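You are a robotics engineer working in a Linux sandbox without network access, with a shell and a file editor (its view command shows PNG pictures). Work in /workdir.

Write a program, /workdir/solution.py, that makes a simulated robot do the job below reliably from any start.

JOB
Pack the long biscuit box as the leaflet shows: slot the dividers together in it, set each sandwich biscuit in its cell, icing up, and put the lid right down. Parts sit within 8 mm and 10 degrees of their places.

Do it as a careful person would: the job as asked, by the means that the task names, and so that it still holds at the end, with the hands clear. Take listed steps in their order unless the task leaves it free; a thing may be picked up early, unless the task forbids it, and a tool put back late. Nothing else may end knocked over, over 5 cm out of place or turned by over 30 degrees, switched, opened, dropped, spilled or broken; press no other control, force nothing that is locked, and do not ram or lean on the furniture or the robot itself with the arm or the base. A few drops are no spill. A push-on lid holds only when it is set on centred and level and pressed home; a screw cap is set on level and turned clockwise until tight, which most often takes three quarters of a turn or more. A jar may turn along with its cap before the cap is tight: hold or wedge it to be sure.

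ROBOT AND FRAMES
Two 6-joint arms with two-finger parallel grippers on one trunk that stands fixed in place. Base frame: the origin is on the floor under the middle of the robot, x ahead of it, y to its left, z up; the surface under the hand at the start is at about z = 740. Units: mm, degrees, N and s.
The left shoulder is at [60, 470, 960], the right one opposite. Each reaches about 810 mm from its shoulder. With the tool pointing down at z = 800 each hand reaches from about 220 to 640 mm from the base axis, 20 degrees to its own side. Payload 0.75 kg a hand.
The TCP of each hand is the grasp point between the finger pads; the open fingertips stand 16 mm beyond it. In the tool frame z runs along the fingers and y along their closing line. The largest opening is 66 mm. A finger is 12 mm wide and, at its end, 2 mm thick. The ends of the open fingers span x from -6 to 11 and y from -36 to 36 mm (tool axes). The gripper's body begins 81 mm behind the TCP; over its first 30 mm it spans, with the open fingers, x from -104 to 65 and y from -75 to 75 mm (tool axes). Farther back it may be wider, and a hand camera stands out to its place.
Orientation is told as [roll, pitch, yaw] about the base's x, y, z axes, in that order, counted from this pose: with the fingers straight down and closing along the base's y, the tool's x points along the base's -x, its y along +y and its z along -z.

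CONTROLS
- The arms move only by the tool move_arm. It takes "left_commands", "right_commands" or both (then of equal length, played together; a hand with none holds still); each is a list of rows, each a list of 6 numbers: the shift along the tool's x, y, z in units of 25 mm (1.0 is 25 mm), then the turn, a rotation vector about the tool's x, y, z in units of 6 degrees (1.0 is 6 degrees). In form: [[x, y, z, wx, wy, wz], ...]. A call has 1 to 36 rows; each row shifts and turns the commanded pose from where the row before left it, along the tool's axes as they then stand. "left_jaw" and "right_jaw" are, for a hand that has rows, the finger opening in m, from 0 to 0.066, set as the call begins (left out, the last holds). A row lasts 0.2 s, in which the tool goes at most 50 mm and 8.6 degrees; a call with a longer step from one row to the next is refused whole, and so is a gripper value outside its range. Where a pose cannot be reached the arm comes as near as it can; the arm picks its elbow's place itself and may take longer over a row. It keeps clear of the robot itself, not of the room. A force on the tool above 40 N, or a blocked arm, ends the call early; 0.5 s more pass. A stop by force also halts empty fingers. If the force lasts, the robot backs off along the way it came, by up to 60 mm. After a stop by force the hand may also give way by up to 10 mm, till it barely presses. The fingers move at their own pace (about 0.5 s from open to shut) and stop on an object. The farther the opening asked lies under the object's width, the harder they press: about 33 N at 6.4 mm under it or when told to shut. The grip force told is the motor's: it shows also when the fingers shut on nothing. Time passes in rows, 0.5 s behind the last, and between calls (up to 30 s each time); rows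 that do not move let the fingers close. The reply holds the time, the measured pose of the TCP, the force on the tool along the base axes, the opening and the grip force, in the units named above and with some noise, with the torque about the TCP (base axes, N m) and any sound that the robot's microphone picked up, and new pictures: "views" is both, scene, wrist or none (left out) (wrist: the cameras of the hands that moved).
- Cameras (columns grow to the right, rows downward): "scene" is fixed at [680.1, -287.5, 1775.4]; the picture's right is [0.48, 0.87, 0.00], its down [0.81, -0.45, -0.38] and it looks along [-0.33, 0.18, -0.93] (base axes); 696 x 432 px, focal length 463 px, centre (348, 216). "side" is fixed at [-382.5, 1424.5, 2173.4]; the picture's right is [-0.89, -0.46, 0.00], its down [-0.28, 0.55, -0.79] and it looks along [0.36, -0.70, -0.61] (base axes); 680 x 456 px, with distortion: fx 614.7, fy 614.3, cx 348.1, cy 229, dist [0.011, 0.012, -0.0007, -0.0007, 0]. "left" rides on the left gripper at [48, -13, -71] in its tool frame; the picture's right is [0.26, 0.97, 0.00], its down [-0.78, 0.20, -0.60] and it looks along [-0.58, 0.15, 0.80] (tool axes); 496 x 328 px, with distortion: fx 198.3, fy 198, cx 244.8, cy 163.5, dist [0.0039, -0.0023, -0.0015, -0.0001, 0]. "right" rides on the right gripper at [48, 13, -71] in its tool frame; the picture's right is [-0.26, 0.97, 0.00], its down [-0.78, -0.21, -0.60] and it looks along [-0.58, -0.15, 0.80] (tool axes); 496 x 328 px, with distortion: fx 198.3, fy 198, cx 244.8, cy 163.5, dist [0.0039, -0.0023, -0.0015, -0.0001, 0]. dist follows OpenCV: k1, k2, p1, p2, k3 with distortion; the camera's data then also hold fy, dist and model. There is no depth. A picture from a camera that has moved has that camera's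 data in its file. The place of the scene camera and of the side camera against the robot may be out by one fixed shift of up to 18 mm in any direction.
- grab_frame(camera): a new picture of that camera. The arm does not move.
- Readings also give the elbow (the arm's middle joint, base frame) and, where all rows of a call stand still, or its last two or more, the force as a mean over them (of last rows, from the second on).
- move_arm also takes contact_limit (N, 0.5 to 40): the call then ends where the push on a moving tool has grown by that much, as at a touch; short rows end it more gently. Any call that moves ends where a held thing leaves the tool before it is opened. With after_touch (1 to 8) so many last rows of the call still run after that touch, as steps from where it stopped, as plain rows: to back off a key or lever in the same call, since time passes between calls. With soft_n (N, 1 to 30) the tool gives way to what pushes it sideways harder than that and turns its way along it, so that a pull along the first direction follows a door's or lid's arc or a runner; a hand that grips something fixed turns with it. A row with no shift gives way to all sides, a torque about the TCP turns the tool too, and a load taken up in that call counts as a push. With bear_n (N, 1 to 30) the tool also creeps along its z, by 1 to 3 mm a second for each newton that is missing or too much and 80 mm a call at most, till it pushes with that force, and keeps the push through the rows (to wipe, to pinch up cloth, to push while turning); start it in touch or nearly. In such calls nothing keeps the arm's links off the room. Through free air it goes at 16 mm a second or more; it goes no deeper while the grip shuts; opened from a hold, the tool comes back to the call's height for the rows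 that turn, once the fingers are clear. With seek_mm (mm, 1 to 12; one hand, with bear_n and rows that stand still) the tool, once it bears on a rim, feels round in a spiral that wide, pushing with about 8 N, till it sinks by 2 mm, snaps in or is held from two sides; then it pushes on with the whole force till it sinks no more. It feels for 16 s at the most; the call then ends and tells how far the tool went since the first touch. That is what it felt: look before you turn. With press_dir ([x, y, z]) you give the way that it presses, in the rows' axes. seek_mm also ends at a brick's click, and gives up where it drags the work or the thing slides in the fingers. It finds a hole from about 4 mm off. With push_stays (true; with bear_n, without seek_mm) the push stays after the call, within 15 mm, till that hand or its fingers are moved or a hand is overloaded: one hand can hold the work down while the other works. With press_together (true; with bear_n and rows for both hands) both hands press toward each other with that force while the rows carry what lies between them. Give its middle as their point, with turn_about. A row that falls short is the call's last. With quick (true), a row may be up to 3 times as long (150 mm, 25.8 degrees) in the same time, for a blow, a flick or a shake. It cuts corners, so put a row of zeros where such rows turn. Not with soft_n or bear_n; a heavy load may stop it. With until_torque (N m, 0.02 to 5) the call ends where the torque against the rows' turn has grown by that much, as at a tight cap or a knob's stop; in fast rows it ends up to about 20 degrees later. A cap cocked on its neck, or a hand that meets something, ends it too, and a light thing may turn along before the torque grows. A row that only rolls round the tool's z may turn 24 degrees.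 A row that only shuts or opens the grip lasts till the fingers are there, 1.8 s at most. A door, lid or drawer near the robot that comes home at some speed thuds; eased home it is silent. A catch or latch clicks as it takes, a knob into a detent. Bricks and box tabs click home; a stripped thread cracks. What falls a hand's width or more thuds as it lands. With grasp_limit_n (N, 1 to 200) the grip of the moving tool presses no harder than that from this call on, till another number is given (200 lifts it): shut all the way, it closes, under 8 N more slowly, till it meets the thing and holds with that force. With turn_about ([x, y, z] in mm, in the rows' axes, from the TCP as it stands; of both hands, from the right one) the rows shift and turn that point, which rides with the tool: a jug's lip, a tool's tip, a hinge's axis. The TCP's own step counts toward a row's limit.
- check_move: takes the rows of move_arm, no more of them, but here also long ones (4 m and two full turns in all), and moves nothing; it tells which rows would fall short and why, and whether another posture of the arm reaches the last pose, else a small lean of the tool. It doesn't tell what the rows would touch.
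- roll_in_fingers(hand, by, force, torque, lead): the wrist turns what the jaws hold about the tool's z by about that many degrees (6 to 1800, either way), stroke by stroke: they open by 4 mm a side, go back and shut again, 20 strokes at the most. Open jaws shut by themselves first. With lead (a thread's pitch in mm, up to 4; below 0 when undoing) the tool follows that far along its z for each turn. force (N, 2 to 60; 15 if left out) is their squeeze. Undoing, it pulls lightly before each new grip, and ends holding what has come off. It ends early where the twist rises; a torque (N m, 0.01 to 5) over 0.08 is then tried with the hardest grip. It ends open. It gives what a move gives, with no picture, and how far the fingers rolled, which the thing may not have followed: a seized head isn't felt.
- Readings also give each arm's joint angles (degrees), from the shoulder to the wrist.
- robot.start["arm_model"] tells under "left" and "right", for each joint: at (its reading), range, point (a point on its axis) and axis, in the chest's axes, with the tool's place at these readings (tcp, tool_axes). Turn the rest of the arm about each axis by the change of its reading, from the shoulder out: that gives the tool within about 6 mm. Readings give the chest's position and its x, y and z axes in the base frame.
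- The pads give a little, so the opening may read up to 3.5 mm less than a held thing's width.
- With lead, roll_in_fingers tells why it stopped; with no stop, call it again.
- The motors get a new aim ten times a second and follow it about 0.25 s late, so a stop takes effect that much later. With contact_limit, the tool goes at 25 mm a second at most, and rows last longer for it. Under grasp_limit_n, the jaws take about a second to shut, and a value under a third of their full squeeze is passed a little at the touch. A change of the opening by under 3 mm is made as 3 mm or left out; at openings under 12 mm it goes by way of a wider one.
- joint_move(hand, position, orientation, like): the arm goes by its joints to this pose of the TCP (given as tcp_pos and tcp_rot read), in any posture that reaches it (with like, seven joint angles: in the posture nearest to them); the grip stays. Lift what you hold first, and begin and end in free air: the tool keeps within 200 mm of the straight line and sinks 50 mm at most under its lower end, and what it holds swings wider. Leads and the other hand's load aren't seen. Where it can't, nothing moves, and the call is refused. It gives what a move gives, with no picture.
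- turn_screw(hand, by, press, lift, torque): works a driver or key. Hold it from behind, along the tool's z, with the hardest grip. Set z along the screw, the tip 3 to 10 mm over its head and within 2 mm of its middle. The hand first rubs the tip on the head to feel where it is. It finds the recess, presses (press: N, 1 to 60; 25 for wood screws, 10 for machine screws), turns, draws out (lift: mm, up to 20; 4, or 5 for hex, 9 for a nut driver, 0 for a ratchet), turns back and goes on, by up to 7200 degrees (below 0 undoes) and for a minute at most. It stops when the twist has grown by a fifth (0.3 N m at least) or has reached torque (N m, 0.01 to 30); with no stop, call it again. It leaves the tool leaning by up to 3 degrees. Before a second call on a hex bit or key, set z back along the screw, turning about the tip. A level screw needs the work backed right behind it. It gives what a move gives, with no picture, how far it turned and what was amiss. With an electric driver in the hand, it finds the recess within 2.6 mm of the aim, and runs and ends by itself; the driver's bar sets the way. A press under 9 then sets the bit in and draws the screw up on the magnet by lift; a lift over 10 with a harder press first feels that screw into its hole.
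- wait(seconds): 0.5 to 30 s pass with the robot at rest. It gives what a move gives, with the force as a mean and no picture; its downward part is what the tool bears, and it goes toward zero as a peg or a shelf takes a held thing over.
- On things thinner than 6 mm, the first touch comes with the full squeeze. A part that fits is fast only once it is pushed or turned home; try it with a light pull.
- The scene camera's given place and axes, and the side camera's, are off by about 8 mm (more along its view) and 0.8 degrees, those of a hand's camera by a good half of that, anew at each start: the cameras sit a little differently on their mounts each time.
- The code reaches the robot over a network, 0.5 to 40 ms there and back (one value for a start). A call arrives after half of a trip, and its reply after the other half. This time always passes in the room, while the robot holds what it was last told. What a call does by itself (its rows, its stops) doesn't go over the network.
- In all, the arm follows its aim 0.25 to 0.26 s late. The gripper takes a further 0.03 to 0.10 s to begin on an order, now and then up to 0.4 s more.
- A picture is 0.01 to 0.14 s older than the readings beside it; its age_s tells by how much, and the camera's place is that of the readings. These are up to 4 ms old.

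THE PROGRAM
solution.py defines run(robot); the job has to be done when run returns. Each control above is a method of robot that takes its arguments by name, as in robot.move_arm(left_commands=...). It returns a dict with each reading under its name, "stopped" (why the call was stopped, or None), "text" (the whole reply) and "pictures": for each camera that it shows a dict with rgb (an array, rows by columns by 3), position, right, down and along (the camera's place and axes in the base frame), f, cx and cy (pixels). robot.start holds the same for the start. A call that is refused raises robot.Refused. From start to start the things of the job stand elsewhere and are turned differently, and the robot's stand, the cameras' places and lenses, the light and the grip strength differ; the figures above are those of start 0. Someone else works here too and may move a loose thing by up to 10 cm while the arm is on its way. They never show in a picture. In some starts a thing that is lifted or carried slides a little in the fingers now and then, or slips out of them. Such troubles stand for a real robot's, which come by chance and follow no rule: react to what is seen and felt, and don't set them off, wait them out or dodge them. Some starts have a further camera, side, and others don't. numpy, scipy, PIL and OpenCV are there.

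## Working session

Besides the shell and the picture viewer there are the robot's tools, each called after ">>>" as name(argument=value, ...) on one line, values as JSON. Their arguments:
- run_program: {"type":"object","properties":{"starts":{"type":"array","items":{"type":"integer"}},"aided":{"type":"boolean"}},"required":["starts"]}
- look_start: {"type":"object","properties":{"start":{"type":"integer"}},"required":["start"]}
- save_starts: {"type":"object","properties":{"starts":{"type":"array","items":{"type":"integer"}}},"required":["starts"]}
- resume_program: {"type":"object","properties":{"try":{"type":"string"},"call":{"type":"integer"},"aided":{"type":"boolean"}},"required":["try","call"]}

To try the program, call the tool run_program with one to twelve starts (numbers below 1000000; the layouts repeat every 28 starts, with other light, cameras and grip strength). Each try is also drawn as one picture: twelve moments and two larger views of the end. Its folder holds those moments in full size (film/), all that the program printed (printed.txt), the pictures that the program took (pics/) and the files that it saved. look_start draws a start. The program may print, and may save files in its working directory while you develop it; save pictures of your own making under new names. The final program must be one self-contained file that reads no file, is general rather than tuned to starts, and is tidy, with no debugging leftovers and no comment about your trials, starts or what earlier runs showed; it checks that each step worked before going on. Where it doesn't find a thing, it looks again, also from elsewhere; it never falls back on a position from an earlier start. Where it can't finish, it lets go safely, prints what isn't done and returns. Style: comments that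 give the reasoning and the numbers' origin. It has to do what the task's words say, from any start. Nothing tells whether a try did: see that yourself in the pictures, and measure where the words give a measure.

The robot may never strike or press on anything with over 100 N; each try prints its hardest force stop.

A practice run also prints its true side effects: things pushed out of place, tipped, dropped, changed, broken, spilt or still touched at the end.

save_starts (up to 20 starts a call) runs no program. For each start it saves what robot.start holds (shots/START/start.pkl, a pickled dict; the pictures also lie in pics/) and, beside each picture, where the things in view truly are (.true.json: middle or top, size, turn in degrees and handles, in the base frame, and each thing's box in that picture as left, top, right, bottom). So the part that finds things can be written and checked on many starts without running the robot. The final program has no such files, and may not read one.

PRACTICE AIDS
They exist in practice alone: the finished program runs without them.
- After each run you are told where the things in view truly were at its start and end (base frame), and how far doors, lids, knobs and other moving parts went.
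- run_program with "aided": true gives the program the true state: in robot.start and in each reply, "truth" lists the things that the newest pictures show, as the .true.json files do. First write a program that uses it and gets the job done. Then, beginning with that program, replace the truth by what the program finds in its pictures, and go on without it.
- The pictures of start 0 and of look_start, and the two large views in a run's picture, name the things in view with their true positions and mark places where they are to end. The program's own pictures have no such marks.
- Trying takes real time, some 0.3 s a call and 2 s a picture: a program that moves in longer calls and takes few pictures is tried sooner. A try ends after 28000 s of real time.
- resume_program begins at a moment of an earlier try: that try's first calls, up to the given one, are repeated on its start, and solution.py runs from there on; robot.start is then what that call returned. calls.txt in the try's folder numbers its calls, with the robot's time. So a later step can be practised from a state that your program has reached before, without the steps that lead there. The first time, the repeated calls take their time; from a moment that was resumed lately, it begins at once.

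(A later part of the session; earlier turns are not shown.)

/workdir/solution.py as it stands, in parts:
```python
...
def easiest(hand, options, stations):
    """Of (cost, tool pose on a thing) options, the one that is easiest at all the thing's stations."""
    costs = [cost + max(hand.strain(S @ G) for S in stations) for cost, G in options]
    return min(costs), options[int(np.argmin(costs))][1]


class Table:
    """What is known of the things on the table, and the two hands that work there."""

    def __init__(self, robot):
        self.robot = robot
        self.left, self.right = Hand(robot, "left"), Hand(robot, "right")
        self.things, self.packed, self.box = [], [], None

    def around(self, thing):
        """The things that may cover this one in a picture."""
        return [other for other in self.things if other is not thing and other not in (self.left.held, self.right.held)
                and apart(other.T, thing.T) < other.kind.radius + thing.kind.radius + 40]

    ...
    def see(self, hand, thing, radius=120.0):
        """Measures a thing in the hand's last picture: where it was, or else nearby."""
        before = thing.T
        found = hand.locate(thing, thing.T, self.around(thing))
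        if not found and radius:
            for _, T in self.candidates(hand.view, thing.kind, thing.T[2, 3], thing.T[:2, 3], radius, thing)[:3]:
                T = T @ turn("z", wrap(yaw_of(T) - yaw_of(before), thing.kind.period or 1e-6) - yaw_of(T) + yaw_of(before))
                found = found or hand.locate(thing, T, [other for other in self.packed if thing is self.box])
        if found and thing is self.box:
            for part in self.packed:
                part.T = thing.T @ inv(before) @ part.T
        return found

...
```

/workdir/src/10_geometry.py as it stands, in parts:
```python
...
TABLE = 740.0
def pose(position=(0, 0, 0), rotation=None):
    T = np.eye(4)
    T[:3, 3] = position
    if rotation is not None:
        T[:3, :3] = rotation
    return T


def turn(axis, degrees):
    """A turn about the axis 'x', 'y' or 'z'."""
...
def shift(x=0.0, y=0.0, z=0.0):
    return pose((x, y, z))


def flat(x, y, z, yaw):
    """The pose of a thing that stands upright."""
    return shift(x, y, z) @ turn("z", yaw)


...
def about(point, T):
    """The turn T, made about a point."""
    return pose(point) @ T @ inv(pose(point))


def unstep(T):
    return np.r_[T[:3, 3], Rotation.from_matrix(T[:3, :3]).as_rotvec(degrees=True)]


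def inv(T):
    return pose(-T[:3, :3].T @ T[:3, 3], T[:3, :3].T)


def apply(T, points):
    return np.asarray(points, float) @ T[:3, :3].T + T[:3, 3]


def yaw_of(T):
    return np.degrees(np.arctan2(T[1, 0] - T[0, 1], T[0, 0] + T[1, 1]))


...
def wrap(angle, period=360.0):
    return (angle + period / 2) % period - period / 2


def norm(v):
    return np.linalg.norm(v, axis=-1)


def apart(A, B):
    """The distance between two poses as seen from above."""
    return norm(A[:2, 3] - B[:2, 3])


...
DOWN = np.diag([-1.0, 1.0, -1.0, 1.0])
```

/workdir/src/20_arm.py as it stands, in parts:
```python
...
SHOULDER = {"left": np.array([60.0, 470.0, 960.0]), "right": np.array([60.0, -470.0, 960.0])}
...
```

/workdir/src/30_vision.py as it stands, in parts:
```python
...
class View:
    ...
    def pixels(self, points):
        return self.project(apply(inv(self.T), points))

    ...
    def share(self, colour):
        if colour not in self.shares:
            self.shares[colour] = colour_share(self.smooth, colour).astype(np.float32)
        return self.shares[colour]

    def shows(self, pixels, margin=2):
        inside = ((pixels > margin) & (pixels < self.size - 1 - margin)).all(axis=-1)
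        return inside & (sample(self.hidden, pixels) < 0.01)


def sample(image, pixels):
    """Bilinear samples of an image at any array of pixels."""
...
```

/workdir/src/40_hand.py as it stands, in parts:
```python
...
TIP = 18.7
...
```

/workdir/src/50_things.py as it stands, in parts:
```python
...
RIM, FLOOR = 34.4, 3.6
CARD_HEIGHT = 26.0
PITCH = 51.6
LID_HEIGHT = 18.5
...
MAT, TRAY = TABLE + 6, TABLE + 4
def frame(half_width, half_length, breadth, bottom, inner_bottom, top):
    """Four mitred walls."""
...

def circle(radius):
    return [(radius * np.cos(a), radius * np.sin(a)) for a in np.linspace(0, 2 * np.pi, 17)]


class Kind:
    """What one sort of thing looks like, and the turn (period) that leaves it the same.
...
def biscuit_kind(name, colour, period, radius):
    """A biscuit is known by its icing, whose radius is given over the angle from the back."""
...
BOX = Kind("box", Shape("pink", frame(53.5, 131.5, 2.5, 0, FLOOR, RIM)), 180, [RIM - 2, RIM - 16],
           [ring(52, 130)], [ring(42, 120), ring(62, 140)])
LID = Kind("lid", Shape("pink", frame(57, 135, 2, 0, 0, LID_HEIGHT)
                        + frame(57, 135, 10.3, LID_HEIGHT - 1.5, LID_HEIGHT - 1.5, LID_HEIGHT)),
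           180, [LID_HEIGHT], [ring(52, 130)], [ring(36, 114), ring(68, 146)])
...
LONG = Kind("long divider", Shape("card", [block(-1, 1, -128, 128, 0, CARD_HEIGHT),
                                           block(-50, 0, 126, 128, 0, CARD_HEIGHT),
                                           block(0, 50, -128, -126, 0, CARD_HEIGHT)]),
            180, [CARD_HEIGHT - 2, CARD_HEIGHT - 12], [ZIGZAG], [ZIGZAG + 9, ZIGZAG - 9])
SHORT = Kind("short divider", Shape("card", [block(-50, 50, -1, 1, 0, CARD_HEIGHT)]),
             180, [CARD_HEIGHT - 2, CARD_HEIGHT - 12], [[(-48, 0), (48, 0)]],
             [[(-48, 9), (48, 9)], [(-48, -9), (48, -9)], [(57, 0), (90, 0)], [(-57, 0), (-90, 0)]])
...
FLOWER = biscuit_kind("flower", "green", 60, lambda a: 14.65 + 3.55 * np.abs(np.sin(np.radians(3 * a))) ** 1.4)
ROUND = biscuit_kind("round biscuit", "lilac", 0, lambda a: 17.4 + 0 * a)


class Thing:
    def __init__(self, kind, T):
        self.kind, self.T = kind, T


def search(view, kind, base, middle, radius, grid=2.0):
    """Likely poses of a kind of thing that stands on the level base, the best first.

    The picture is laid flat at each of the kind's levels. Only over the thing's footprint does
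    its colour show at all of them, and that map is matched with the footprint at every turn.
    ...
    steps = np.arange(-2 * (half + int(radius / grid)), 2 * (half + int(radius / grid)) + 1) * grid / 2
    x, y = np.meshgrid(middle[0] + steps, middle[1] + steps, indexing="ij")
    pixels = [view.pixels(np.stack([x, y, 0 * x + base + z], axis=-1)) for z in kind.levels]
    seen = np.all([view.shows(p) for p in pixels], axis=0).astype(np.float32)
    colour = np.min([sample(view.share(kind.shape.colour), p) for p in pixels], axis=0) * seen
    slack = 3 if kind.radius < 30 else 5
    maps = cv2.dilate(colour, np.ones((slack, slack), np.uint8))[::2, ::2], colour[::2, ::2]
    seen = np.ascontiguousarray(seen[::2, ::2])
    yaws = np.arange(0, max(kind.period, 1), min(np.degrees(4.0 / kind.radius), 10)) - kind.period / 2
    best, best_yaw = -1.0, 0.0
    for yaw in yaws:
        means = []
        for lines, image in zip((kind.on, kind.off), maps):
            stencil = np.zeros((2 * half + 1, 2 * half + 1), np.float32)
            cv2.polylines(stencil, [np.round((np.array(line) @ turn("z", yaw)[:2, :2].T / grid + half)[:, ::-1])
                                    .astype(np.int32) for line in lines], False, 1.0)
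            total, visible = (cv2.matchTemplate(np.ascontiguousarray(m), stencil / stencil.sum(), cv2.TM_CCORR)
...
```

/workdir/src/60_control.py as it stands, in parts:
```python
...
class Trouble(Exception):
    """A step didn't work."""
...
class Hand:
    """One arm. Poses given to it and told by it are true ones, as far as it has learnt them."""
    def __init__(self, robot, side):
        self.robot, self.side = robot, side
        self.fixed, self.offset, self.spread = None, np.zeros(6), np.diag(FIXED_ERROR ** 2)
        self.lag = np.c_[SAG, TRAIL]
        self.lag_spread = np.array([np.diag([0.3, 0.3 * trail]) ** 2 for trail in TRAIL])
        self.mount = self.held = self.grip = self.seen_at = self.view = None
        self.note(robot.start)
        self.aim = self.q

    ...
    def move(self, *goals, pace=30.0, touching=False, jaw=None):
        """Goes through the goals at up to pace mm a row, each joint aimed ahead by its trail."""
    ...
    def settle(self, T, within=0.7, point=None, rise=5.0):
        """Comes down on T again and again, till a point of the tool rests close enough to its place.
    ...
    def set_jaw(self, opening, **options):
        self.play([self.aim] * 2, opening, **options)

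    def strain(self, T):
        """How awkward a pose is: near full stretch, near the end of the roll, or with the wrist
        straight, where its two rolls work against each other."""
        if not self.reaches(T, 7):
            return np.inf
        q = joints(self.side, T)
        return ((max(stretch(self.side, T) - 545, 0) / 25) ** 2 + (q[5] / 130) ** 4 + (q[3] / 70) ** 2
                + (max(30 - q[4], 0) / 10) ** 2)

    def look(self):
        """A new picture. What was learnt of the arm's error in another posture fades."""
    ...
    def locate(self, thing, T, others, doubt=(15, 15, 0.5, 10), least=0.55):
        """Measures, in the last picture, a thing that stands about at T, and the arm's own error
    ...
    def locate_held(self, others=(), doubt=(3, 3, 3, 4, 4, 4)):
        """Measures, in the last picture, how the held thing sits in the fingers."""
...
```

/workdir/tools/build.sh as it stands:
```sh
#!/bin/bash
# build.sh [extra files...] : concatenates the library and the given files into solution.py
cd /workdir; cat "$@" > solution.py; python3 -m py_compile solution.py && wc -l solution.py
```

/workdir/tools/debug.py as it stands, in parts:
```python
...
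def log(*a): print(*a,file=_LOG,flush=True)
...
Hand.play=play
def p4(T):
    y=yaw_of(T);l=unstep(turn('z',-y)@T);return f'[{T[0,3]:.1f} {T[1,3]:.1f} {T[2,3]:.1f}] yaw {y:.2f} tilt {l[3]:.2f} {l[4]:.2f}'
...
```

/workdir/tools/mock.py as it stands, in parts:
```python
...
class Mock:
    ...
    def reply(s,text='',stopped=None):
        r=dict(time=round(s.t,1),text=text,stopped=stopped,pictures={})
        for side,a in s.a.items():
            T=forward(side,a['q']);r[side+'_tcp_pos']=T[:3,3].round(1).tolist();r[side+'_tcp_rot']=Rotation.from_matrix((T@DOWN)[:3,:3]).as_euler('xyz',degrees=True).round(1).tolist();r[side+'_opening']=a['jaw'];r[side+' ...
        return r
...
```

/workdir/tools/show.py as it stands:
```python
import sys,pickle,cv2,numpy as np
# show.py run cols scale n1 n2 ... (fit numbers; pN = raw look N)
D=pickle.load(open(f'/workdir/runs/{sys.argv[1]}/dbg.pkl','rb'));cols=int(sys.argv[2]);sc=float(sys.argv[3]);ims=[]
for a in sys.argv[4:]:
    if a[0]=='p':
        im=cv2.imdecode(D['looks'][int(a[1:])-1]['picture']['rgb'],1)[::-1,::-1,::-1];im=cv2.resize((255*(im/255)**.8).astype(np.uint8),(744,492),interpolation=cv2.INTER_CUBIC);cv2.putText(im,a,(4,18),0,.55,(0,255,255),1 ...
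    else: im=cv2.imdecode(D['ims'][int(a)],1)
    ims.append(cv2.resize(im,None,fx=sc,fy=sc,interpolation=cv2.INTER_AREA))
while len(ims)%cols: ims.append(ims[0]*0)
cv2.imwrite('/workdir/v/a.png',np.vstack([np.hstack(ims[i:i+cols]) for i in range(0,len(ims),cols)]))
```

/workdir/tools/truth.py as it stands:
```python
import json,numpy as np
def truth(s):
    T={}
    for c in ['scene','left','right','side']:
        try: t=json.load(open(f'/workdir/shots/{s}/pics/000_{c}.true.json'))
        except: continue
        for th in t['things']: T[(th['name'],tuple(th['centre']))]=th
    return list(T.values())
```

View /workdir/v/a.png

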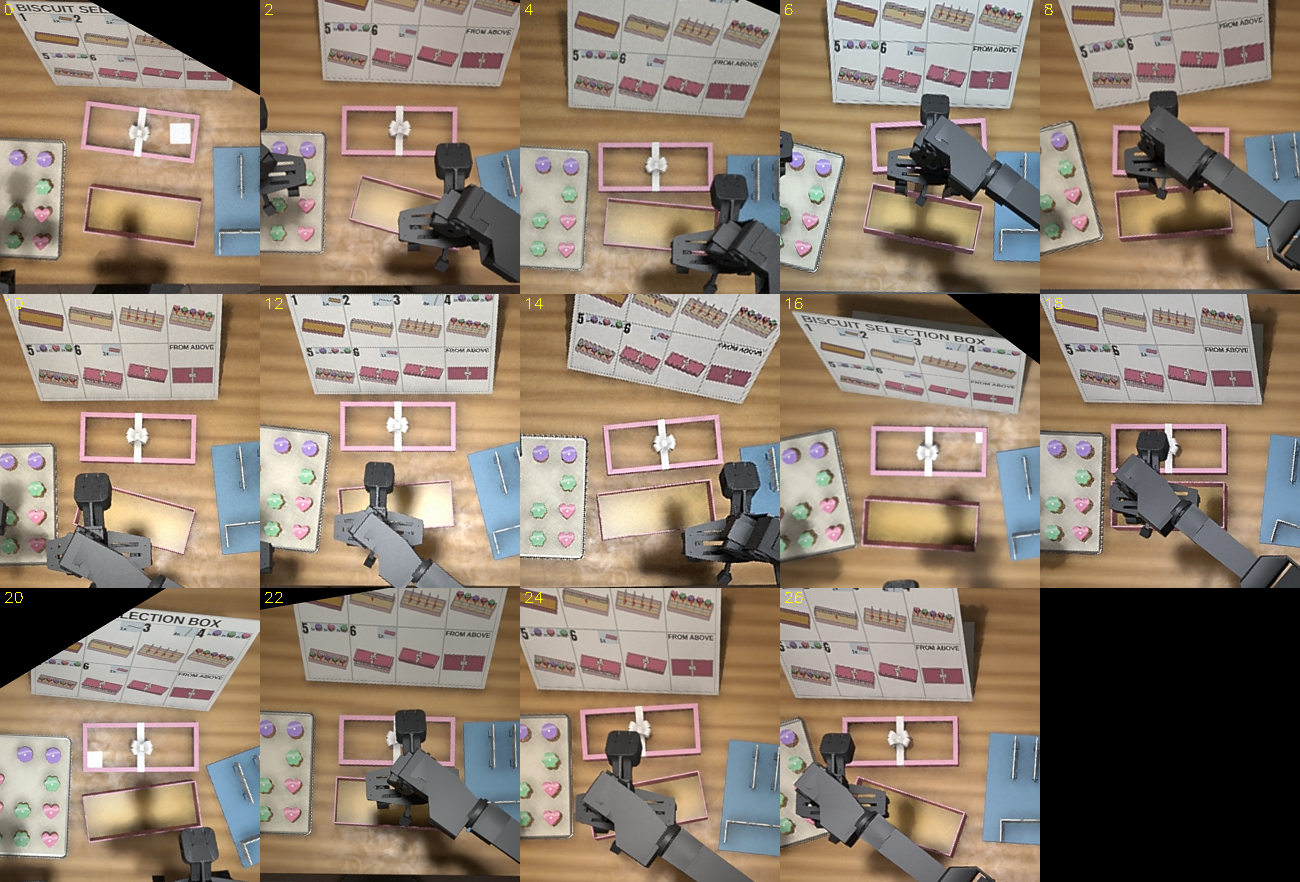

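```bash
cd /workdir && python3 - <<'E'
s=open('src/50_things.py').read()
s=s.replace('''ROUND = biscuit_kind("round biscuit", "lilac", 0, lambda a: 17.4 + 0 * a)''','''ROUND = biscuit_kind("round biscuit", "lilac", 30, lambda a: 17.4 + 0.33 * np.cos(np.radians(12 * a)))''')
s=s.replace("np.arange(0, max(kind.period, 1), min","np.arange(0, kind.period, min")
s=s.replace('''def circle(radius):
    return [(radius * np.cos(a), radius * np.sin(a)) for a in np.linspace(0, 2 * np.pi, 17)]


''','')
s=s.replace('''class Thing:
    def __init__(self, kind, T):
        self.kind, self.T = kind, T
''','''class Thing:
    def __init__(self, kind, T):
        self.kind, self.T = kind, T


def facing(kind, T, yaw):
    """Of the poses in which a thing looks just as at T, the one turned nearest to yaw."""
    return T @ turn("z", yaw + wrap(yaw_of(T) - yaw, kind.period) - yaw_of(T))
''')
open('src/50_things.py','w').write(s)
E
cat > src/70_table.py <<'E'

# ---------------------------------------------------------------------------------------------
# Finding things, taking them and carrying them.
# ---------------------------------------------------------------------------------------------

PARK = {"left": flat(300, 420, 960, 0) @ DOWN, "right": flat(320, -440, 960, 0) @ DOWN}
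# Spots to look at in a search. A picture from 300 mm covers some 200 mm ahead and 500 mm across.
SPOTS = {"left": [(x, y) for x in (450, 300, 600) for y in (190, -50, 420)],
         "right": [(x, y) for x in (420, 560, 280) for y in (-130, -430, 50)]}
# Nothing of the job stands higher than the box, so all is carried over this level.
CLEAR = TABLE + RIM + 14
OPEN = 66.0


def pinch(x, y, z, yaw, lean):
    """A tool pose whose pads, 4 mm above their tips, meet at a point. A lean about the closing
    line draws the wrist back to the camera's side and leaves the pads upright."""
    return flat(x, y, z, yaw) @ turn("y", -lean) @ DOWN @ shift(-1.7, 0, 4 - TIP)


def easiest(hand, options, stations):
    """Of (cost, tool pose on a thing) options, the one that is easiest at all the thing's stations."""
    costs = [cost + max(hand.strain(S @ G) for S in stations) for cost, G in options]
    return min(costs), options[int(np.argmin(costs))][1]


def over(thing, T, margin=0.0):
    """Whether T lies over the footprint of the box or of the lid."""
    return (np.abs((inv(thing.T) @ T)[:2, 3]) < np.array([57, 135]) + margin).all()


class Table:
    """What is known of the things on the table, and the two hands that work there."""

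    def __init__(self, robot):
        self.robot = robot
        self.left, self.right = Hand(robot, "left"), Hand(robot, "right")
        self.things, self.packed, self.box = [], [], None
        self.hints = {}

    def around(self, thing):
        """The things that may cover this one in a picture."""
        return [other for other in self.things if other not in (thing, self.left.held, self.right.held)
                and apart(other.T, thing.T) < other.kind.radius + thing.kind.radius + 40]

    def rise(self, hand):
        """Lifts the fingertips, and what they hold, straight up over everything."""
        low = apply(hand.T, (0, 0, TIP))[2]
        if hand.held:
            low = min(low, apply(hand.T @ hand.grip, hand.held.kind.shape.corners)[:, 2].min())
        if low < CLEAR - 4:
            self.carry(hand, shift(z=CLEAR - low) @ hand.T, pace=8, touching=True)

    def park(self, hand):
        if apart(hand.T, PARK[hand.side]) > 30:
            self.rise(hand)
            hand.move(PARK[hand.side], pace=45)

    def travel(self, hand, T, jaw=None):
        """Goes to T over everything, with the other hand out of the way."""
        self.park(self.left if hand is self.right else self.right)
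        self.rise(hand)
        self.carry(hand, T, pace=25 if hand.held else 45, jaw=jaw)

    def carry(self, hand, *goals, **how):
        """Moves, and makes sure that the arm got through and still holds what it held."""
        done = hand.move(*goals, **how)
        if hand.held:
            thing = hand.held
            thing.T = hand.T @ hand.grip
            if not hand.holds():
                hand.held = None
                self.things.remove(thing)
                self.hints[thing.kind] = thing.T[:2, 3]
                raise Trouble(f"the {thing.kind.name} has slipped out of the fingers")
        if not done:
            raise Trouble(f"the {hand.side} arm was stopped: {hand.reply['stopped']}")

    def overlook(self, hand, point, distance=300.0, yaw=0.0):
        """Shows a point to the hand's camera, 18 degrees off the fingers' line, where they hide nothing."""
        ray = np.array([-np.sin(np.radians(18)), 0, np.cos(np.radians(18))])
        options = []
        for turned, lean in itertools.product(range(-90, 91, 15), range(-10, 50, 5)):
            T = pose(point) @ turn("z", yaw + turned) @ turn("y", -lean) @ DOWN @ pose((-48, 0, 71) - distance * ray)
            options.append(((turned / 45) ** 2 + (lean / 20) ** 2, T))
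        cost, T = easiest(hand, options, [np.eye(4)])
        if np.isfinite(cost):
            self.travel(hand, T, OPEN)
            return hand.look()

    def candidates(self, view, kind, base, middle, radius, sought=None):
        """search(), without the places of the other things that are known."""
        known = [thing for thing in self.things if thing is not sought and thing not in self.packed]
        found = []
        for score, T in search(view, kind, base, middle, radius):
            taken = any(over(thing, T) if thing.kind in (BOX, LID) else apart(thing.T, T) < 20 for thing in known)
            # Box and lid are both pink frames, but only the lid has a white ribbon across it.
            ribbon = sample(view.share("card"), view.pixels(apply(T, [(x, 0, LID_HEIGHT) for x in range(-40, 41, 5)])))
            if score > 0.5 and not taken and (kind not in (BOX, LID) or (ribbon.mean() > 0.6) == (kind is LID)):
                found.append(T)
        return found

    def spot(self, hand, kind, base, middle, most=1):
        """Adds the things of a kind that show in the hand's last picture to those known."""
        found = []
        for T in self.candidates(hand.view, kind, base, middle, 200)[:most + 3]:
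            thing = Thing(kind, facing(kind, T, 0))
            if len(found) < most and hand.locate(thing, thing.T, self.around(thing), (25, 25, 0.5, 10), 0.72):
                self.things.append(thing)
                found.append(thing)
        return found

    def find(self, hand, kind, base, near=None):
        """Looks at spot after spot, the nearest first, till a thing of this kind shows."""
        near = self.hints.get(kind, near)
        spots = SPOTS[hand.side]
        if near is not None:
            spots = [near] + sorted(spots, key=lambda spot: norm(np.array(spot) - near))
        for spot in spots:
            if self.overlook(hand, (*spot, TABLE)):
                for thing in self.spot(hand, kind, base, spot):
                    self.hints[kind] = thing.T[:2, 3]
                    return thing
        raise Trouble(f"no {kind.name} is to be seen")

    def see(self, hand, thing):
        """Measures a thing in the hand's last picture: where it was, or else nearby."""
        before = thing.T
        found = hand.locate(thing, before, self.around(thing))
        if not found:
            for T in self.candidates(hand.view, thing.kind, before[2, 3], before[:2, 3], 120, thing)[:3]:
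                found = found or hand.locate(thing, facing(thing.kind, T, yaw_of(before)), [], least=0.72)
        if found and thing is self.box:
            for part in self.packed:
                part.T = thing.T @ inv(before) @ part.T
        return found

    def calibrate(self, hand):
        """Learns an arm's fixed error from views of the box, which is level and of known size."""
        near = None if self.box is None else self.box.T[:2, 3]
        self.things.clear()
        box, views = self.find(hand, BOX, TABLE, near), 0
        for y, distance, yaw in ((0, 230, 0), (60, 200, -45), (-60, 200, 45), (0, 280, 20), (0, 260, -20)):
            if views < 3 and self.overlook(hand, apply(box.T, (0, y, RIM)), distance, yaw):
                views += hand.locate(box, box.T, [], None)
        if views < 2:
            raise Trouble(f"the box doesn't show clearly to the {hand.side} camera")
        hand.fixed = hand.offset
        return box

    def get_bearings(self):
        """Calibrates both arms. An error at the waist can't be told from the place of the box, so
        the two waists are turned till both arms agree on that place."""
        self.box = None
        right = self.box = self.calibrate(self.right)
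        left = self.box = self.calibrate(self.left)
        levers = [np.cross((0, 0, 1), box.T[:3, 3] - SHOULDER[side])[:2] for box, side in ((left, "left"), (right, "right"))]
        turns = np.degrees(np.linalg.solve(np.c_[levers[0], -levers[1]], (right.T - left.T)[:2, 3]))
        if np.abs(turns).max() < 3:
            for hand, angle in zip((self.left, self.right), turns):
                hand.fixed = hand.offset = hand.offset + (angle, 0, 0, 0, 0, 0)
            self.box.T = about(SHOULDER["left"], turn("z", turns[0])) @ left.T

    def take(self, hand, thing, choose, opening, widths, force=200.0):
        """Grips a thing and lifts it. choose() gives the tool's pose on it; the fingers go down at
        this opening and must then stop between the two widths."""
        for _ in range(4):
            grip, before = choose(), thing.T
            self.travel(hand, shift(z=32) @ thing.T @ grip, OPEN)
            if not (hand.look() and self.see(hand, thing)):
                self.things.remove(thing)
                raise Trouble(f"the {thing.kind.name} isn't where it was")
            if apart(before, thing.T) < 8 and abs(wrap(yaw_of(before) - yaw_of(thing.T))) < 8:
                break
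        T = thing.T @ grip
        self.carry(hand, shift(z=16) @ T, pace=5, jaw=opening)
        hand.settle(shift(z=16) @ T, 1.0)
        self.carry(hand, T, pace=3)
        hand.shut(force)
        if not widths[0] < hand.opening < widths[1]:
            hand.set_jaw(opening)
            raise Trouble(f"the fingers have missed the {thing.kind.name}")
        hand.held, hand.grip, hand.width = thing, inv(grip), hand.opening
        self.rise(hand)

    def put(self, hand, *places, **how):
        """Carries the held thing through these poses in the box's frame."""
        self.carry(hand, *(self.box.T @ place @ inv(hand.grip) for place in places), **how)

    def steady(self, hand, place, within=0.7):
        """settle() for the held thing's outermost points, at a pose in the box's frame."""
        hand.settle(self.box.T @ place @ inv(hand.grip), within, apply(hand.grip, hand.held.kind.shape.corners))

    def inspect(self, hand, doubt):
        """Measures the held thing and the box in one picture; gives the one's pose in the other."""
        if not (hand.look() and hand.locate_held(self.around(hand.held), doubt)):
            raise Trouble(f"the {hand.held.kind.name} doesn't show in the fingers")
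        if not self.see(hand, self.box):
            raise Trouble("the box isn't where it was")
        hand.held.T = hand.T @ hand.grip
        return inv(self.box.T) @ hand.held.T

    def offer(self, hand, place, doubt):
        """Brings the held thing to a pose over the box, and measures both from there."""
        for _ in range(4):
            self.travel(hand, self.box.T @ place @ inv(hand.grip))
            if norm(unstep(inv(place) @ self.inspect(hand, doubt))) < 7:
                return
        raise Trouble("the box doesn't stay put")

    def let_go(self, hand, opening):
        hand.set_jaw(opening)
        hand.held = None
        self.rise(hand)
E
cat > src/80_job.py <<'E'

# ---------------------------------------------------------------------------------------------
# The steps of the leaflet.
# ---------------------------------------------------------------------------------------------

# The pads square up a card between them, so it can only slide and turn in its own plane.
CARD_PLAY = (3, 0.4, 3, 0.5, 2, 0.5)
CARD_OPENING, CARD_WIDTHS = 20.0, (0.3, 4.0)
CARD_TOP = FLOOR + CARD_HEIGHT


def pack_long(table):
    """The long divider has 1 mm of play all round, less than the arm's error over its length. So
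    it is held near its right end, where the camera sees it, and its left end is dipped in first
    and slid into the corner, which then guides it."""
    hand, seat = table.right, shift(z=FLOOR)
    if not hand.held:
        card = table.find(hand, LONG, MAT, apply(table.box.T, (0, -330, 0))[:2])
        options = [((lean / 15) ** 2, pinch(0, -100, CARD_HEIGHT - 8, 90, lean)) for lean in (0, 10, 20, 30)]
        table.take(hand, card, lambda: easiest(hand, options, [card.T, table.box.T @ seat])[1], CARD_OPENING, CARD_WIDTHS)
    card = hand.held

    def slanted(x, y, z, yaw, dip):
        return shift(x, y, z) @ about((0, -128, 0), turn("z", yaw) @ turn("x", -dip))

    table.offer(hand, slanted(0, -8, RIM + 16, -1.5, 0), CARD_PLAY)
    table.put(hand, slanted(0, -8, RIM + 18, -1.5, 2), slanted(0, -8, RIM + 4, -1.5, 3.5), pace=4)
    table.put(hand, slanted(-1, -4, RIM + 4, 0.2, 3.5), slanted(-1, 3, RIM + 4, 0.2, 3.5), pace=2, touching=True)
    table.inspect(hand, CARD_PLAY)
    table.put(hand, slanted(-1, 2, RIM + 7, -0.1, 3.5), slanted(-1, 2, RIM - 7, -0.1, 2.5), pace=2, touching=True)
    table.inspect(hand, CARD_PLAY)
    table.put(hand, shift(z=-1.5) @ seat, pace=3, touching=True)
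    table.inspect(hand, CARD_PLAY)
    table.let_go(hand, CARD_OPENING)
    table.packed.append(card)
    hand.set_jaw(OPEN)
    hand.look()
    table.see(hand, table.box)
    table.see(hand, card)


def pack_short(table, y):
    """A short divider goes past the rim askew, which gives its ends 4 mm of room, and is then
    turned square, so that the walls centre it over the funnel of the long divider's slot."""
    hand, seat = table.right, shift(0, y, FLOOR)
    if not hand.held:
        card = table.find(hand, SHORT, MAT, apply(table.box.T, (100, -330, 0))[:2])
        options = [((lean / 20) ** 2, pinch(-22 + lean / 6, 0, CARD_HEIGHT - 7, 0, lean)) for lean in range(0, 46, 5)]
        table.take(hand, card, lambda: easiest(hand, options, [card.T, table.box.T @ seat])[1], CARD_OPENING, CARD_WIDTHS)
    card = hand.held
    table.offer(hand, flat(0, y, RIM + 14, 23), CARD_PLAY)
    table.put(hand, flat(0, y, RIM + 3, 23), pace=4)
    table.steady(hand, flat(0, y, RIM + 3, 23), 1.0)
    table.put(hand, flat(0, y, RIM - 6, 23), pace=3, touching=True)
    table.put(hand, flat(0, y, RIM - 8, 0), pace=10, touching=True)
    table.inspect(hand, CARD_PLAY)
    table.put(hand, shift(z=-1.5) @ seat, pace=2.5, touching=True)
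    table.inspect(hand, CARD_PLAY)
    table.let_go(hand, CARD_OPENING)
    table.packed.append(card)
    hand.set_jaw(OPEN)
    hand.look()
    table.see(hand, table.box)
    table.see(hand, card)
E
python3 - <<'E'
s=open('/workdir/src/60_control.py').read()
s=s.replace('''    def strain(self, T):''','''    def shut(self, force):
        """Shuts the fingers, and waits till they have come to rest."""
        for _ in range(4):
            before = self.opening
            self.set_jaw(0.0, grasp_limit_n=force)
            if abs(self.opening - before) < 0.5:
                break

    def holds(self):
        return self.opening > 0.5 * self.width

    def strain(self, T):''')
s=s.replace("self.mount = self.held = self.grip = self.seen_at = self.view = None","self.mount = self.held = self.grip = self.width = self.seen_at = self.view = None")
open('/workdir/src/60_control.py','w').write(s)
s=open('/workdir/tools/debug.py').read()
s=s.replace('''def p4(T):''','''_shut=Hand.shut
def shut(self,*a,**k):
    _shut(self,*a,**k);log('shut',self.side,self.opening,self.reply[self.side+'_grip_force'],p4(self.T@shift(z=TIP)@DOWN))
Hand.shut=shut
_insp=Table.inspect
def inspect(self,hand,*a,**k):
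    r=_insp(self,hand,*a,**k);log('   IN BOX',hand.held.kind.name,p4(r));return r
Table.inspect=inspect
_see=Table.see
def see(self,hand,thing,*a,**k):
    r=_see(self,hand,thing,*a,**k)
    if thing in self.packed: log('   PACKED',r,thing.kind.name,p4(inv(self.box.T)@thing.T))
    return r
Table.see=see
_ti=Trouble.__init__
def ti(self,*a): log('TROUBLE',*a);_ti(self,*a)
Trouble.__init__=ti
def p4(T):''')
open('/workdir/tools/debug.py','w').write(s)
E
cat > tools/e10.py <<'E'
def run(robot):
    W=Table(robot);W.get_bearings();pack_long(W)
    for y in (1.5,.5,-.5,-1.5): pack_short(W,y*PITCH)
    W.park(W.right)
E
tools/build.sh src/[1-8]*.py tools/e10.py tools/debug.py && python3 tools/mock.py 0 && grep -v '^   fit\|->' runs/mock0/log.txt | head -60
```

```text
1121 solution.py
un(robot)
         ~~~~^^^^^^^
  File "solution.py", line 1051, in run
    for y in (1.5,.5,-.5,-1.5): pack_short(W,y*PITCH)
                                ~~~~~~~~~~^^^^^^^^^^^
  File "solution.py", line 1042, in pack_short
    table.inspect(hand, CARD_PLAY)
    ~~~~~~~~~~~~~^^^^^^^^^^^^^^^^^
  File "solution.py", line 1103, in inspect
    r=_insp(self,hand,*a,**k);log('   IN BOX',hand.held.kind.name,p4(r));return r
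  File "solution.py", line 967, in inspect
    raise Trouble(f"the {hand.held.kind.name} doesn't show in the fingers")
sol.Trouble: the short divider doesn't show in the fingers

mock 0: t=103 calls=62 pics=20 real=10 lo(-1,-0,0) sh(-0,76,-0) sh- sh- sh- he- fl- ro- he- fl- fl- he- ro- fl- he- li-
look 1 right t=4.7 open 66.0 [375.6 -129.8 935.7] yaw -0.00 tilt 0.00 -0.10
look 2 right t=6.5 open 66.0 [344.9 -131.7 903.7] yaw 0.16 tilt -0.09 -0.02
look 3 right t=9.3 open 66.0 [363.8 -64.6 875.8] yaw -30.07 tilt 0.12 -0.06
look 4 right t=13.5 open 66.0 [349.3 -199.8 874.8] yaw 44.95 tilt 0.11 -0.02
look 5 left t=20.0 open 66.0 [272.5 -76.6 906.4] yaw -30.26 tilt 0.19 -19.90
look 6 left t=22.2 open 66.0 [308.9 -90.9 883.1] yaw -44.86 tilt -0.09 -25.10
look 7 left t=24.2 open 66.0 [345.6 -51.7 867.9] yaw -44.94 tilt -0.07 -14.97
look 8 left t=26.6 open 66.0 [305.5 -148.3 850.0] yaw -44.98 tilt -0.05 -35.11
look 9 right t=32.5 open 66.0 [274.1 -459.5 934.4] yaw 0.13 tilt -0.05 0.32
look 10 right t=37.1 open 66.0 [330.0 -538.7 790.6] yaw 89.74 tilt 0.52 -0.10
shut right 1.0 5.0 [330.9 -538.3 759.4] yaw 90.45 tilt 0.06 -0.03
look 11 right t=51.1 open 1.0 [355.4 -238.9 803.7] yaw 79.50 tilt 0.07 0.03
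   IN BOX long divider [2.2 -7.8 49.7] yaw -1.58 tilt -0.21 0.15
look 12 right t=56.4 open 1.0 [355.8 -228.1 790.4] yaw 81.46 tilt -0.06 3.50
   IN BOX long divider [-2.0 2.5 30.3] yaw 0.37 tilt -3.48 0.07
look 13 right t=59.8 open 1.0 [355.1 -229.7 780.3] yaw 80.90 tilt 0.04 2.52
   IN BOX long divider [-1.3 1.2 22.1] yaw -0.14 tilt -2.47 0.09
look 14 right t=63.2 open 1.0 [355.5 -231.9 755.7] yaw 81.06 tilt 0.09 0.03
   IN BOX long divider [-0.7 -0.1 2.1] yaw 0.01 tilt 0.17 -0.00
look 15 right t=67.6 open 66.0 [356.2 -231.9 789.9] yaw 81.11 tilt -0.06 -0.06
   PACKED True long divider [-0.8 -0.1 2.7] yaw 0.09 tilt 0.17 -0.00
look 16 right t=72.0 open 66.0 [375.3 -475.2 937.1] yaw -0.08 tilt 0.08 -0.50
look 17 right t=74.6 open 66.0 [438.2 -366.2 793.1] yaw -0.41 tilt -0.07 -0.11
shut right 1.0 5.0 [440.9 -365.2 760.8] yaw -0.08 tilt 0.03 -0.08
look 18 right t=90.7 open 1.0 [364.9 -62.0 804.4] yaw 13.99 tilt 0.06 -0.27
   IN BOX short divider [1.0 75.5 46.4] yaw 21.75 tilt -0.01 0.27
look 19 right t=99.4 open 1.0 [362.9 -53.4 782.5] yaw -7.89 tilt 0.00 -0.24
   IN BOX short divider [0.2 76.9 25.9] yaw 0.22 tilt -0.09 -0.28
look 20 right t=103.0 open 1.0 [362.0 -54.3 756.4] yaw -8.29 tilt -0.19 0.40
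TROUBLE the short divider doesn't show in the fingers
Traceback (most recent call last):
  File "solution.py", line 1118, in run
    try: _run(robot)
         ~~~~^^^^^^^
  File "solution.py", line 1051, in run
    for y in (1.5,.5,-.5,-1.5): pack_short(W,y*PITCH)
                                ~~~~~~~~~~^^^^^^^^^^^
  File "solution.py", line 1042, in pack_short
    table.inspect(hand, CARD_PLAY)
    ~~~~~~~~~~~~~^^^^^^^^^^^^^^^^^
  File "solution.py", line 1103, in inspect
    r=_insp(self,hand,*a,**k);log('   IN BOX',hand.held.kind.name,p4(r));return r
  File "solution.py", line 967, in inspect
    raise Trouble(f"the {hand.held.kind.name} doesn't show in the fingers")
sol.Trouble: the short divider doesn't show in the fingers
```

```bash
cd /workdir && python3 - <<'E'
s=open('src/80_job.py').read()
s=s.replace('''    table.put(hand, shift(z=-1.5) @ seat, pace=2.5, touching=True)
    table.inspect(hand, CARD_PLAY)
''','''    table.put(hand, shift(z=-1.5) @ seat, pace=2.5, touching=True)
    hand.look()
''')
open('src/80_job.py','w').write(s)
E
tools/build.sh src/[1-8]*.py tools/e10.py tools/debug.py; wc -l src/*
```

```text
1121 solution.py
   87 src/10_geometry.py
   35 src/20_arm.py
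  265 src/30_vision.py
   51 src/40_hand.py
  116 src/50_things.py
  216 src/60_control.py
  214 src/70_table.py
   64 src/80_job.py
 1048 total
```

>>> run_program(starts=[0])

```text
start 0: the program ran to its end; ended at 258 s after 151 calls; force stops 0; side effects: none; picture: runs/016_start0/film.png
truly, at the start (base frame, mm): long biscuit box middle [369.0, -132.0, 757.0], turned -98.0 degrees; long divider middle [331.0, -439.0, 759.0], turned -90.0 degrees; short divider middle [460.0, -364.0, 759.0], turned 0.0 degrees; short divider middle [461.0, -414.0, 759.0], turned 0.0 degrees; short divider middle [461.0, -464.0, 759.0], turned 0.0 degrees; short divider middle [461.0, -514.0, 759.0], turned 0.0 degrees; heart sandwich biscuit middle [370.0, 106.0, 754.0], turned -93.0 degrees; flower sandwich biscuit middle [311.0, 242.0, 754.0], turned -93.0 degrees; round sandwich biscuit middle [505.0, 165.0, 754.0], turned -93.0 degrees; heart sandwich biscuit middle [377.0, 238.0, 754.0], turned -93.0 degrees; flower sandwich biscuit middle [436.0, 103.0, 754.0], turned -93.0 degrees; flower sandwich biscuit middle [308.0, 176.0, 754.0], turned -93.0 degrees; heart sandwich biscuit middle [443.0, 234.0, 754.0], turned -93.0 degrees; round sandwich biscuit middle [502.0, 99.0, 754.0], turned -93.0 degrees; flower sandwich biscuit middle [374.0, 172.0, 754.0], turned -93.0 degrees; heart sandwich biscuit middle [304.0, 110.0, 754.0], turned -93.0 degrees
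truly, at the end (base frame, mm): long biscuit box middle [374.0, -123.0, 757.0], turned -98.0 degrees; long divider middle [374.0, -123.0, 757.0], turned -98.0 degrees; short divider middle [363.0, -201.0, 757.0], turned -9.0 degrees; short divider middle [371.0, -149.0, 757.0], turned -8.0 degrees; short divider middle [387.0, -38.0, 769.0], turned -9.0 degrees; short divider middle [378.0, -98.0, 757.0], turned -8.0 degrees; heart sandwich biscuit middle [370.0, 106.0, 754.0], turned -93.0 degrees; flower sandwich biscuit middle [311.0, 242.0, 754.0], turned -93.0 degrees; round sandwich biscuit middle [505.0, 165.0, 754.0], turned -93.0 degrees; heart sandwich biscuit middle [377.0, 238.0, 754.0], turned -93.0 degrees; flower sandwich biscuit middle [436.0, 103.0, 754.0], turned -93.0 degrees; flower sandwich biscuit middle [308.0, 176.0, 754.0], turned -93.0 degrees; heart sandwich biscuit middle [443.0, 234.0, 754.0], turned -93.0 degrees; round sandwich biscuit middle [502.0, 99.0, 754.0], turned -93.0 degrees; flower sandwich biscuit middle [374.0, 172.0, 754.0], turned -93.0 degrees; heart sandwich biscuit middle [304.0, 110.0, 754.0], turned -93.0 degrees
```

```bash
cd /workdir && sed -n '/^look 9 /,$p' runs/016_start0/log.txt | cut -c1-150 | grep -v -- '->' | head -100
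```

```text
look 9 right t=35.5 open 66.0 [279.1 -458.8 935.0] yaw -0.17 tilt 0.77 -0.07
   fit 9 locate long divider m221 s0.89 pic 9 
look 10 right t=41.2 open 66.0 [337.0 -536.4 786.8] yaw 91.01 tilt 0.44 -0.39
   fit 10 locate long divider m215 s0.91 pic 10 
shut right 0.8 32.8 [333.0 -534.9 759.7] yaw 89.79 tilt -0.06 -0.37
look 11 right t=55.3 open 0.8 [361.1 -244.5 808.6] yaw 80.15 tilt -0.97 0.73
   fit 11 locate_held long divider m57 s1.00 pic 11 [ 2.04  0.04  0.55 -0.07  0.35  0.13]
   fit 12 locate box m144 s0.99 pic 11 
   IN BOX long divider [10.3 -15.9 52.3] yaw -2.02 tilt -1.25 -0.96
look 12 right t=57.2 open 0.8 [356.0 -237.0 805.1] yaw 80.58 tilt 0.11 -0.22
   fit 13 locate_held long divider m57 s1.00 pic 12 [-0.01  0.   -0.07 -0.02 -0.04  0.05]
   fit 14 locate box m154 s0.97 pic 12 
   IN BOX long divider [3.6 -8.4 50.6] yaw -1.92 tilt -0.13 0.25
look 13 right t=62.7 open 0.8 [355.3 -224.1 790.9] yaw 82.19 tilt -0.19 3.05
   fit 15 locate_held long divider m57 s1.00 pic 13 [ 0.02  0.01  0.01  0.02  0.11 -0.04]
   fit 16 locate box m173 s0.92 pic 13 
   IN BOX long divider [-1.0 0.5 30.7] yaw 0.05 tilt -3.38 -0.19
look 14 right t=66.2 open 0.8 [355.2 -223.1 780.5] yaw 81.92 tilt -0.11 2.32
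   fit 17 locate_held long divider m48 s0.84 pic 14 [-0.48  0.05 -1.31  0.   -2.45  0.  ]
   fit 18 locate box m180 s0.97 pic 14 
   IN BOX long divider [-0.9 0.5 26.8] yaw -0.01 tilt -0.33 -0.06
look 15 right t=69.8 open 0.8 [357.2 -221.7 758.2] yaw 81.92 tilt -0.25 2.00
   fit 19 locate_held long divider m42 s0.71 pic 15 [-0.99 -0.11 -0.26 -0.14 -5.01 -0.08]
   fit 20 locate box m160 s0.92 pic 15 
   IN BOX long divider [0.7 2.9 13.8] yaw 0.04 tilt 5.09 0.02
look 16 right t=75.2 open 65.8 [359.0 -220.3 789.4] yaw 81.64 tilt -0.39 2.02
   fit 21 locate box m375 s0.84 pic 16 
   fit 22 locate long divider m152 s0.71 pic 16 
   PACKED True long divider [-0.4 2.4 13.8] yaw 0.60 tilt 5.09 -0.03
look 17 right t=79.8 open 65.8 [373.1 -467.8 933.5] yaw -0.56 tilt 0.40 0.38
   fit 23 locate short divider m74 s0.86 pic 17 
look 18 right t=82.5 open 65.8 [439.7 -464.2 791.3] yaw 0.72 tilt 0.15 0.28
   fit 24 locate short divider m83 s0.97 pic 18 
shut right 0.8 33.0 [443.9 -465.5 761.2] yaw 0.59 tilt 0.05 0.04
look 19 right t=97.6 open 0.8 [367.3 -58.3 804.0] yaw 14.33 tilt -1.09 -0.84
   fit 25 locate_held short divider m21 s0.95 pic 19 [-0.13  0.03  0.06 -0.04 -0.31  0.01]
   fit 26 locate box m220 s0.88 pic 19 
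   IN BOX short divider [4.3 62.6 48.2] yaw 22.80 tilt -0.89 -0.88
look 20 right t=99.5 open 0.8 [364.8 -44.3 804.3] yaw 14.25 tilt -0.18 0.27
   fit 27 locate_held short divider m23 s0.96 pic 20 [ 0.03  0.01 -0.04 -0.04 -0.09 -0.01]
   fit 28 locate box m224 s0.89 pic 20 
   IN BOX short divider [0.3 78.9 49.2] yaw 22.87 tilt -0.03 -0.09
look 21 right t=108.3 open 0.8 [364.3 -37.0 782.4] yaw -8.64 tilt 0.05 -0.08
   fit 29 locate_held short divider m21 s0.88 pic 21 [ 0.07  0.   -0.07 -0.01  0.11 -0.01]
   fit 30 locate box m147 s0.77 pic 21 
   IN BOX short divider [-0.0 83.4 25.8] yaw -0.15 tilt 0.24 -0.16
look 22 right t=112.0 open 0.8 [363.8 -38.6 769.0] yaw -8.67 tilt 0.65 -0.08
look 23 right t=117.4 open 66.0 [363.9 -40.4 784.0] yaw -8.69 tilt 0.33 -0.22
   fit 31 locate box m213 s0.79 pic 23 
   fit 32 locate short divider m49 s0.77 pic 23 
   PACKED True short divider [0.5 79.7 13.9] yaw -0.25 tilt 0.75 -0.33
look 24 right t=121.3 open 66.0 [412.1 -467.4 931.2] yaw 0.32 tilt 0.28 0.39
   fit 33 locate short divider m79 s0.94 pic 24 
look 25 right t=124.1 open 66.0 [442.8 -513.9 793.5] yaw 0.70 tilt 0.34 -0.02
   fit 34 locate short divider m83 s0.97 pic 25 
shut right 0.8 33.6 [444.1 -515.5 760.5] yaw 0.07 tilt 0.23 0.08
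look 26 right t=139.2 open 0.8 [361.1 -102.8 805.6] yaw 13.79 tilt -1.06 -0.76
   fit 35 locate_held short divider m20 s0.95 pic 26 [-0.17 -0.03 -0.28 -0.02 -0.43 -0.03]
   fit 36 locate box m250 s0.83 pic 26 
   IN BOX short divider [4.9 30.4 50.7] yaw 22.28 tilt -0.71 -1.06
look 27 right t=141.2 open 0.8 [353.9 -106.4 800.2] yaw 14.34 tilt -0.19 0.79
   fit 37 locate_held short divider m23 s0.96 pic 27 [ 0.04  0.01 -0.14 -0.05 -0.19 -0.  ]
   fit 38 locate box m253 s0.87 pic 27 
   IN BOX short divider [-1.4 24.8 45.7] yaw 22.93 tilt -0.02 0.19
look 28 right t=150.1 open 0.8 [356.1 -96.4 781.8] yaw -8.85 tilt -0.17 0.44
   fit 39 locate_held short divider m23 s0.96 pic 28 [ 0.04 -0.   -0.16 -0.03 -0.03 -0.01]
   fit 40 locate box m190 s0.76 pic 28 
   IN BOX short divider [0.5 28.5 27.0] yaw -0.37 tilt -0.10 -0.09
look 29 right t=154.0 open 0.8 [355.4 -98.7 759.5] yaw -8.72 tilt -0.09 0.58
look 30 right t=159.3 open 65.8 [356.6 -97.8 790.6] yaw -8.78 tilt 0.06 0.49
   fit 41 locate box m244 s0.82 pic 30 
   fit 42 locate short divider m38 s0.55 pic 30 
   PACKED True short divider [-1.4 26.1 12.3] yaw -0.23 tilt 0.32 -0.25
look 31 right t=163.3 open 65.8 [413.8 -517.9 932.5] yaw -0.09 tilt 0.59 0.52
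   fit 43 locate short divider m56 s0.70 pic 31 
   fit 44 locate short divider m47 s0.75 pic 31 
look 32 right t=166.3 open 65.8 [443.1 -413.9 792.4] yaw 0.91 tilt 0.16 -0.36
   fit 45 locate short divider m82 s0.95 pic 32 
shut right 0.8 32.9 [444.3 -414.2 760.8] yaw 0.36 tilt 0.04 0.11
look 33 right t=186.3 open 0.8 [349.6 -156.9 804.8] yaw 13.95 tilt -0.40 -0.35
   fit 46 locate_held short divider m22 s0.92 pic 33 [ 0.37 -0.01 -0.23 -0.07 -0.32 -0.03]
   fit 47 locate box m275 s0.88 pic 33 
   IN BOX short divider [0.2 -25.6 49.9] yaw 22.45 tilt -0.18 -0.42
look 34 right t=195.6 open 0.8 [349.9 -147.9 781.1] yaw -8.59 tilt 0.02 0.18
   fit 48 locate_held short divider m25 s1.00 pic 34 [ 0.09 -0.   -0.19 -0.03  0.11  0.01]
   fit 49 locate box m196 s0.88 pic 34 
   IN BOX short divider [0.4 -23.7 25.9] yaw -0.06 tilt 0.27 -0.01
look 35 right t=199.4 open 1.0 [352.1 -146.1 766.2] yaw -8.11 tilt 0.37 -0.57
look 36 right t=204.9 open 65.8 [355.0 -145.0 789.4] yaw -8.04 tilt 0.62 -1.13
   fit 50 locate box m247 s0.92 pic 36 
   fit 51 locate short divider m47 s0.65 pic 36 
   PACKED True short divider [1.0 -23.6 13.8] yaw 0.53 tilt 0.69 -0.87
look 37 right t=208.2 open 65.8 [414.4 -419.5 933.7] yaw -0.10 tilt 0.21 0.07
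   fit 52 locate short divider m58 s0.67 pic 37 
look 38 right t=210.4 open 65.8 [375.2 -429.1 938.2] yaw -0.06 tilt 0.31 -0.51
   fit 53 locate short divider m70 s0.80 pic 38 
look 39 right t=213.3 open 65.8 [441.1 -362.6 791.5] yaw 1.00 tilt -0.26 0.16
   fit 54 locate short divider m82 s0.96 pic 39 
shut right 0.8 33.1 [444.8 -364.8 760.4] yaw 0.49 tilt 0.13 -0.04
look 40 right t=226.9 open 0.8 [347.6 -205.5 804.7] yaw 14.26 tilt -0.19 -0.65
```

```bash
cd /workdir && python3 tools/show.py 016_start0 3 .7 14 p13 p14 p15 22 p21 p22 32 42
```

```text
(no output)
```

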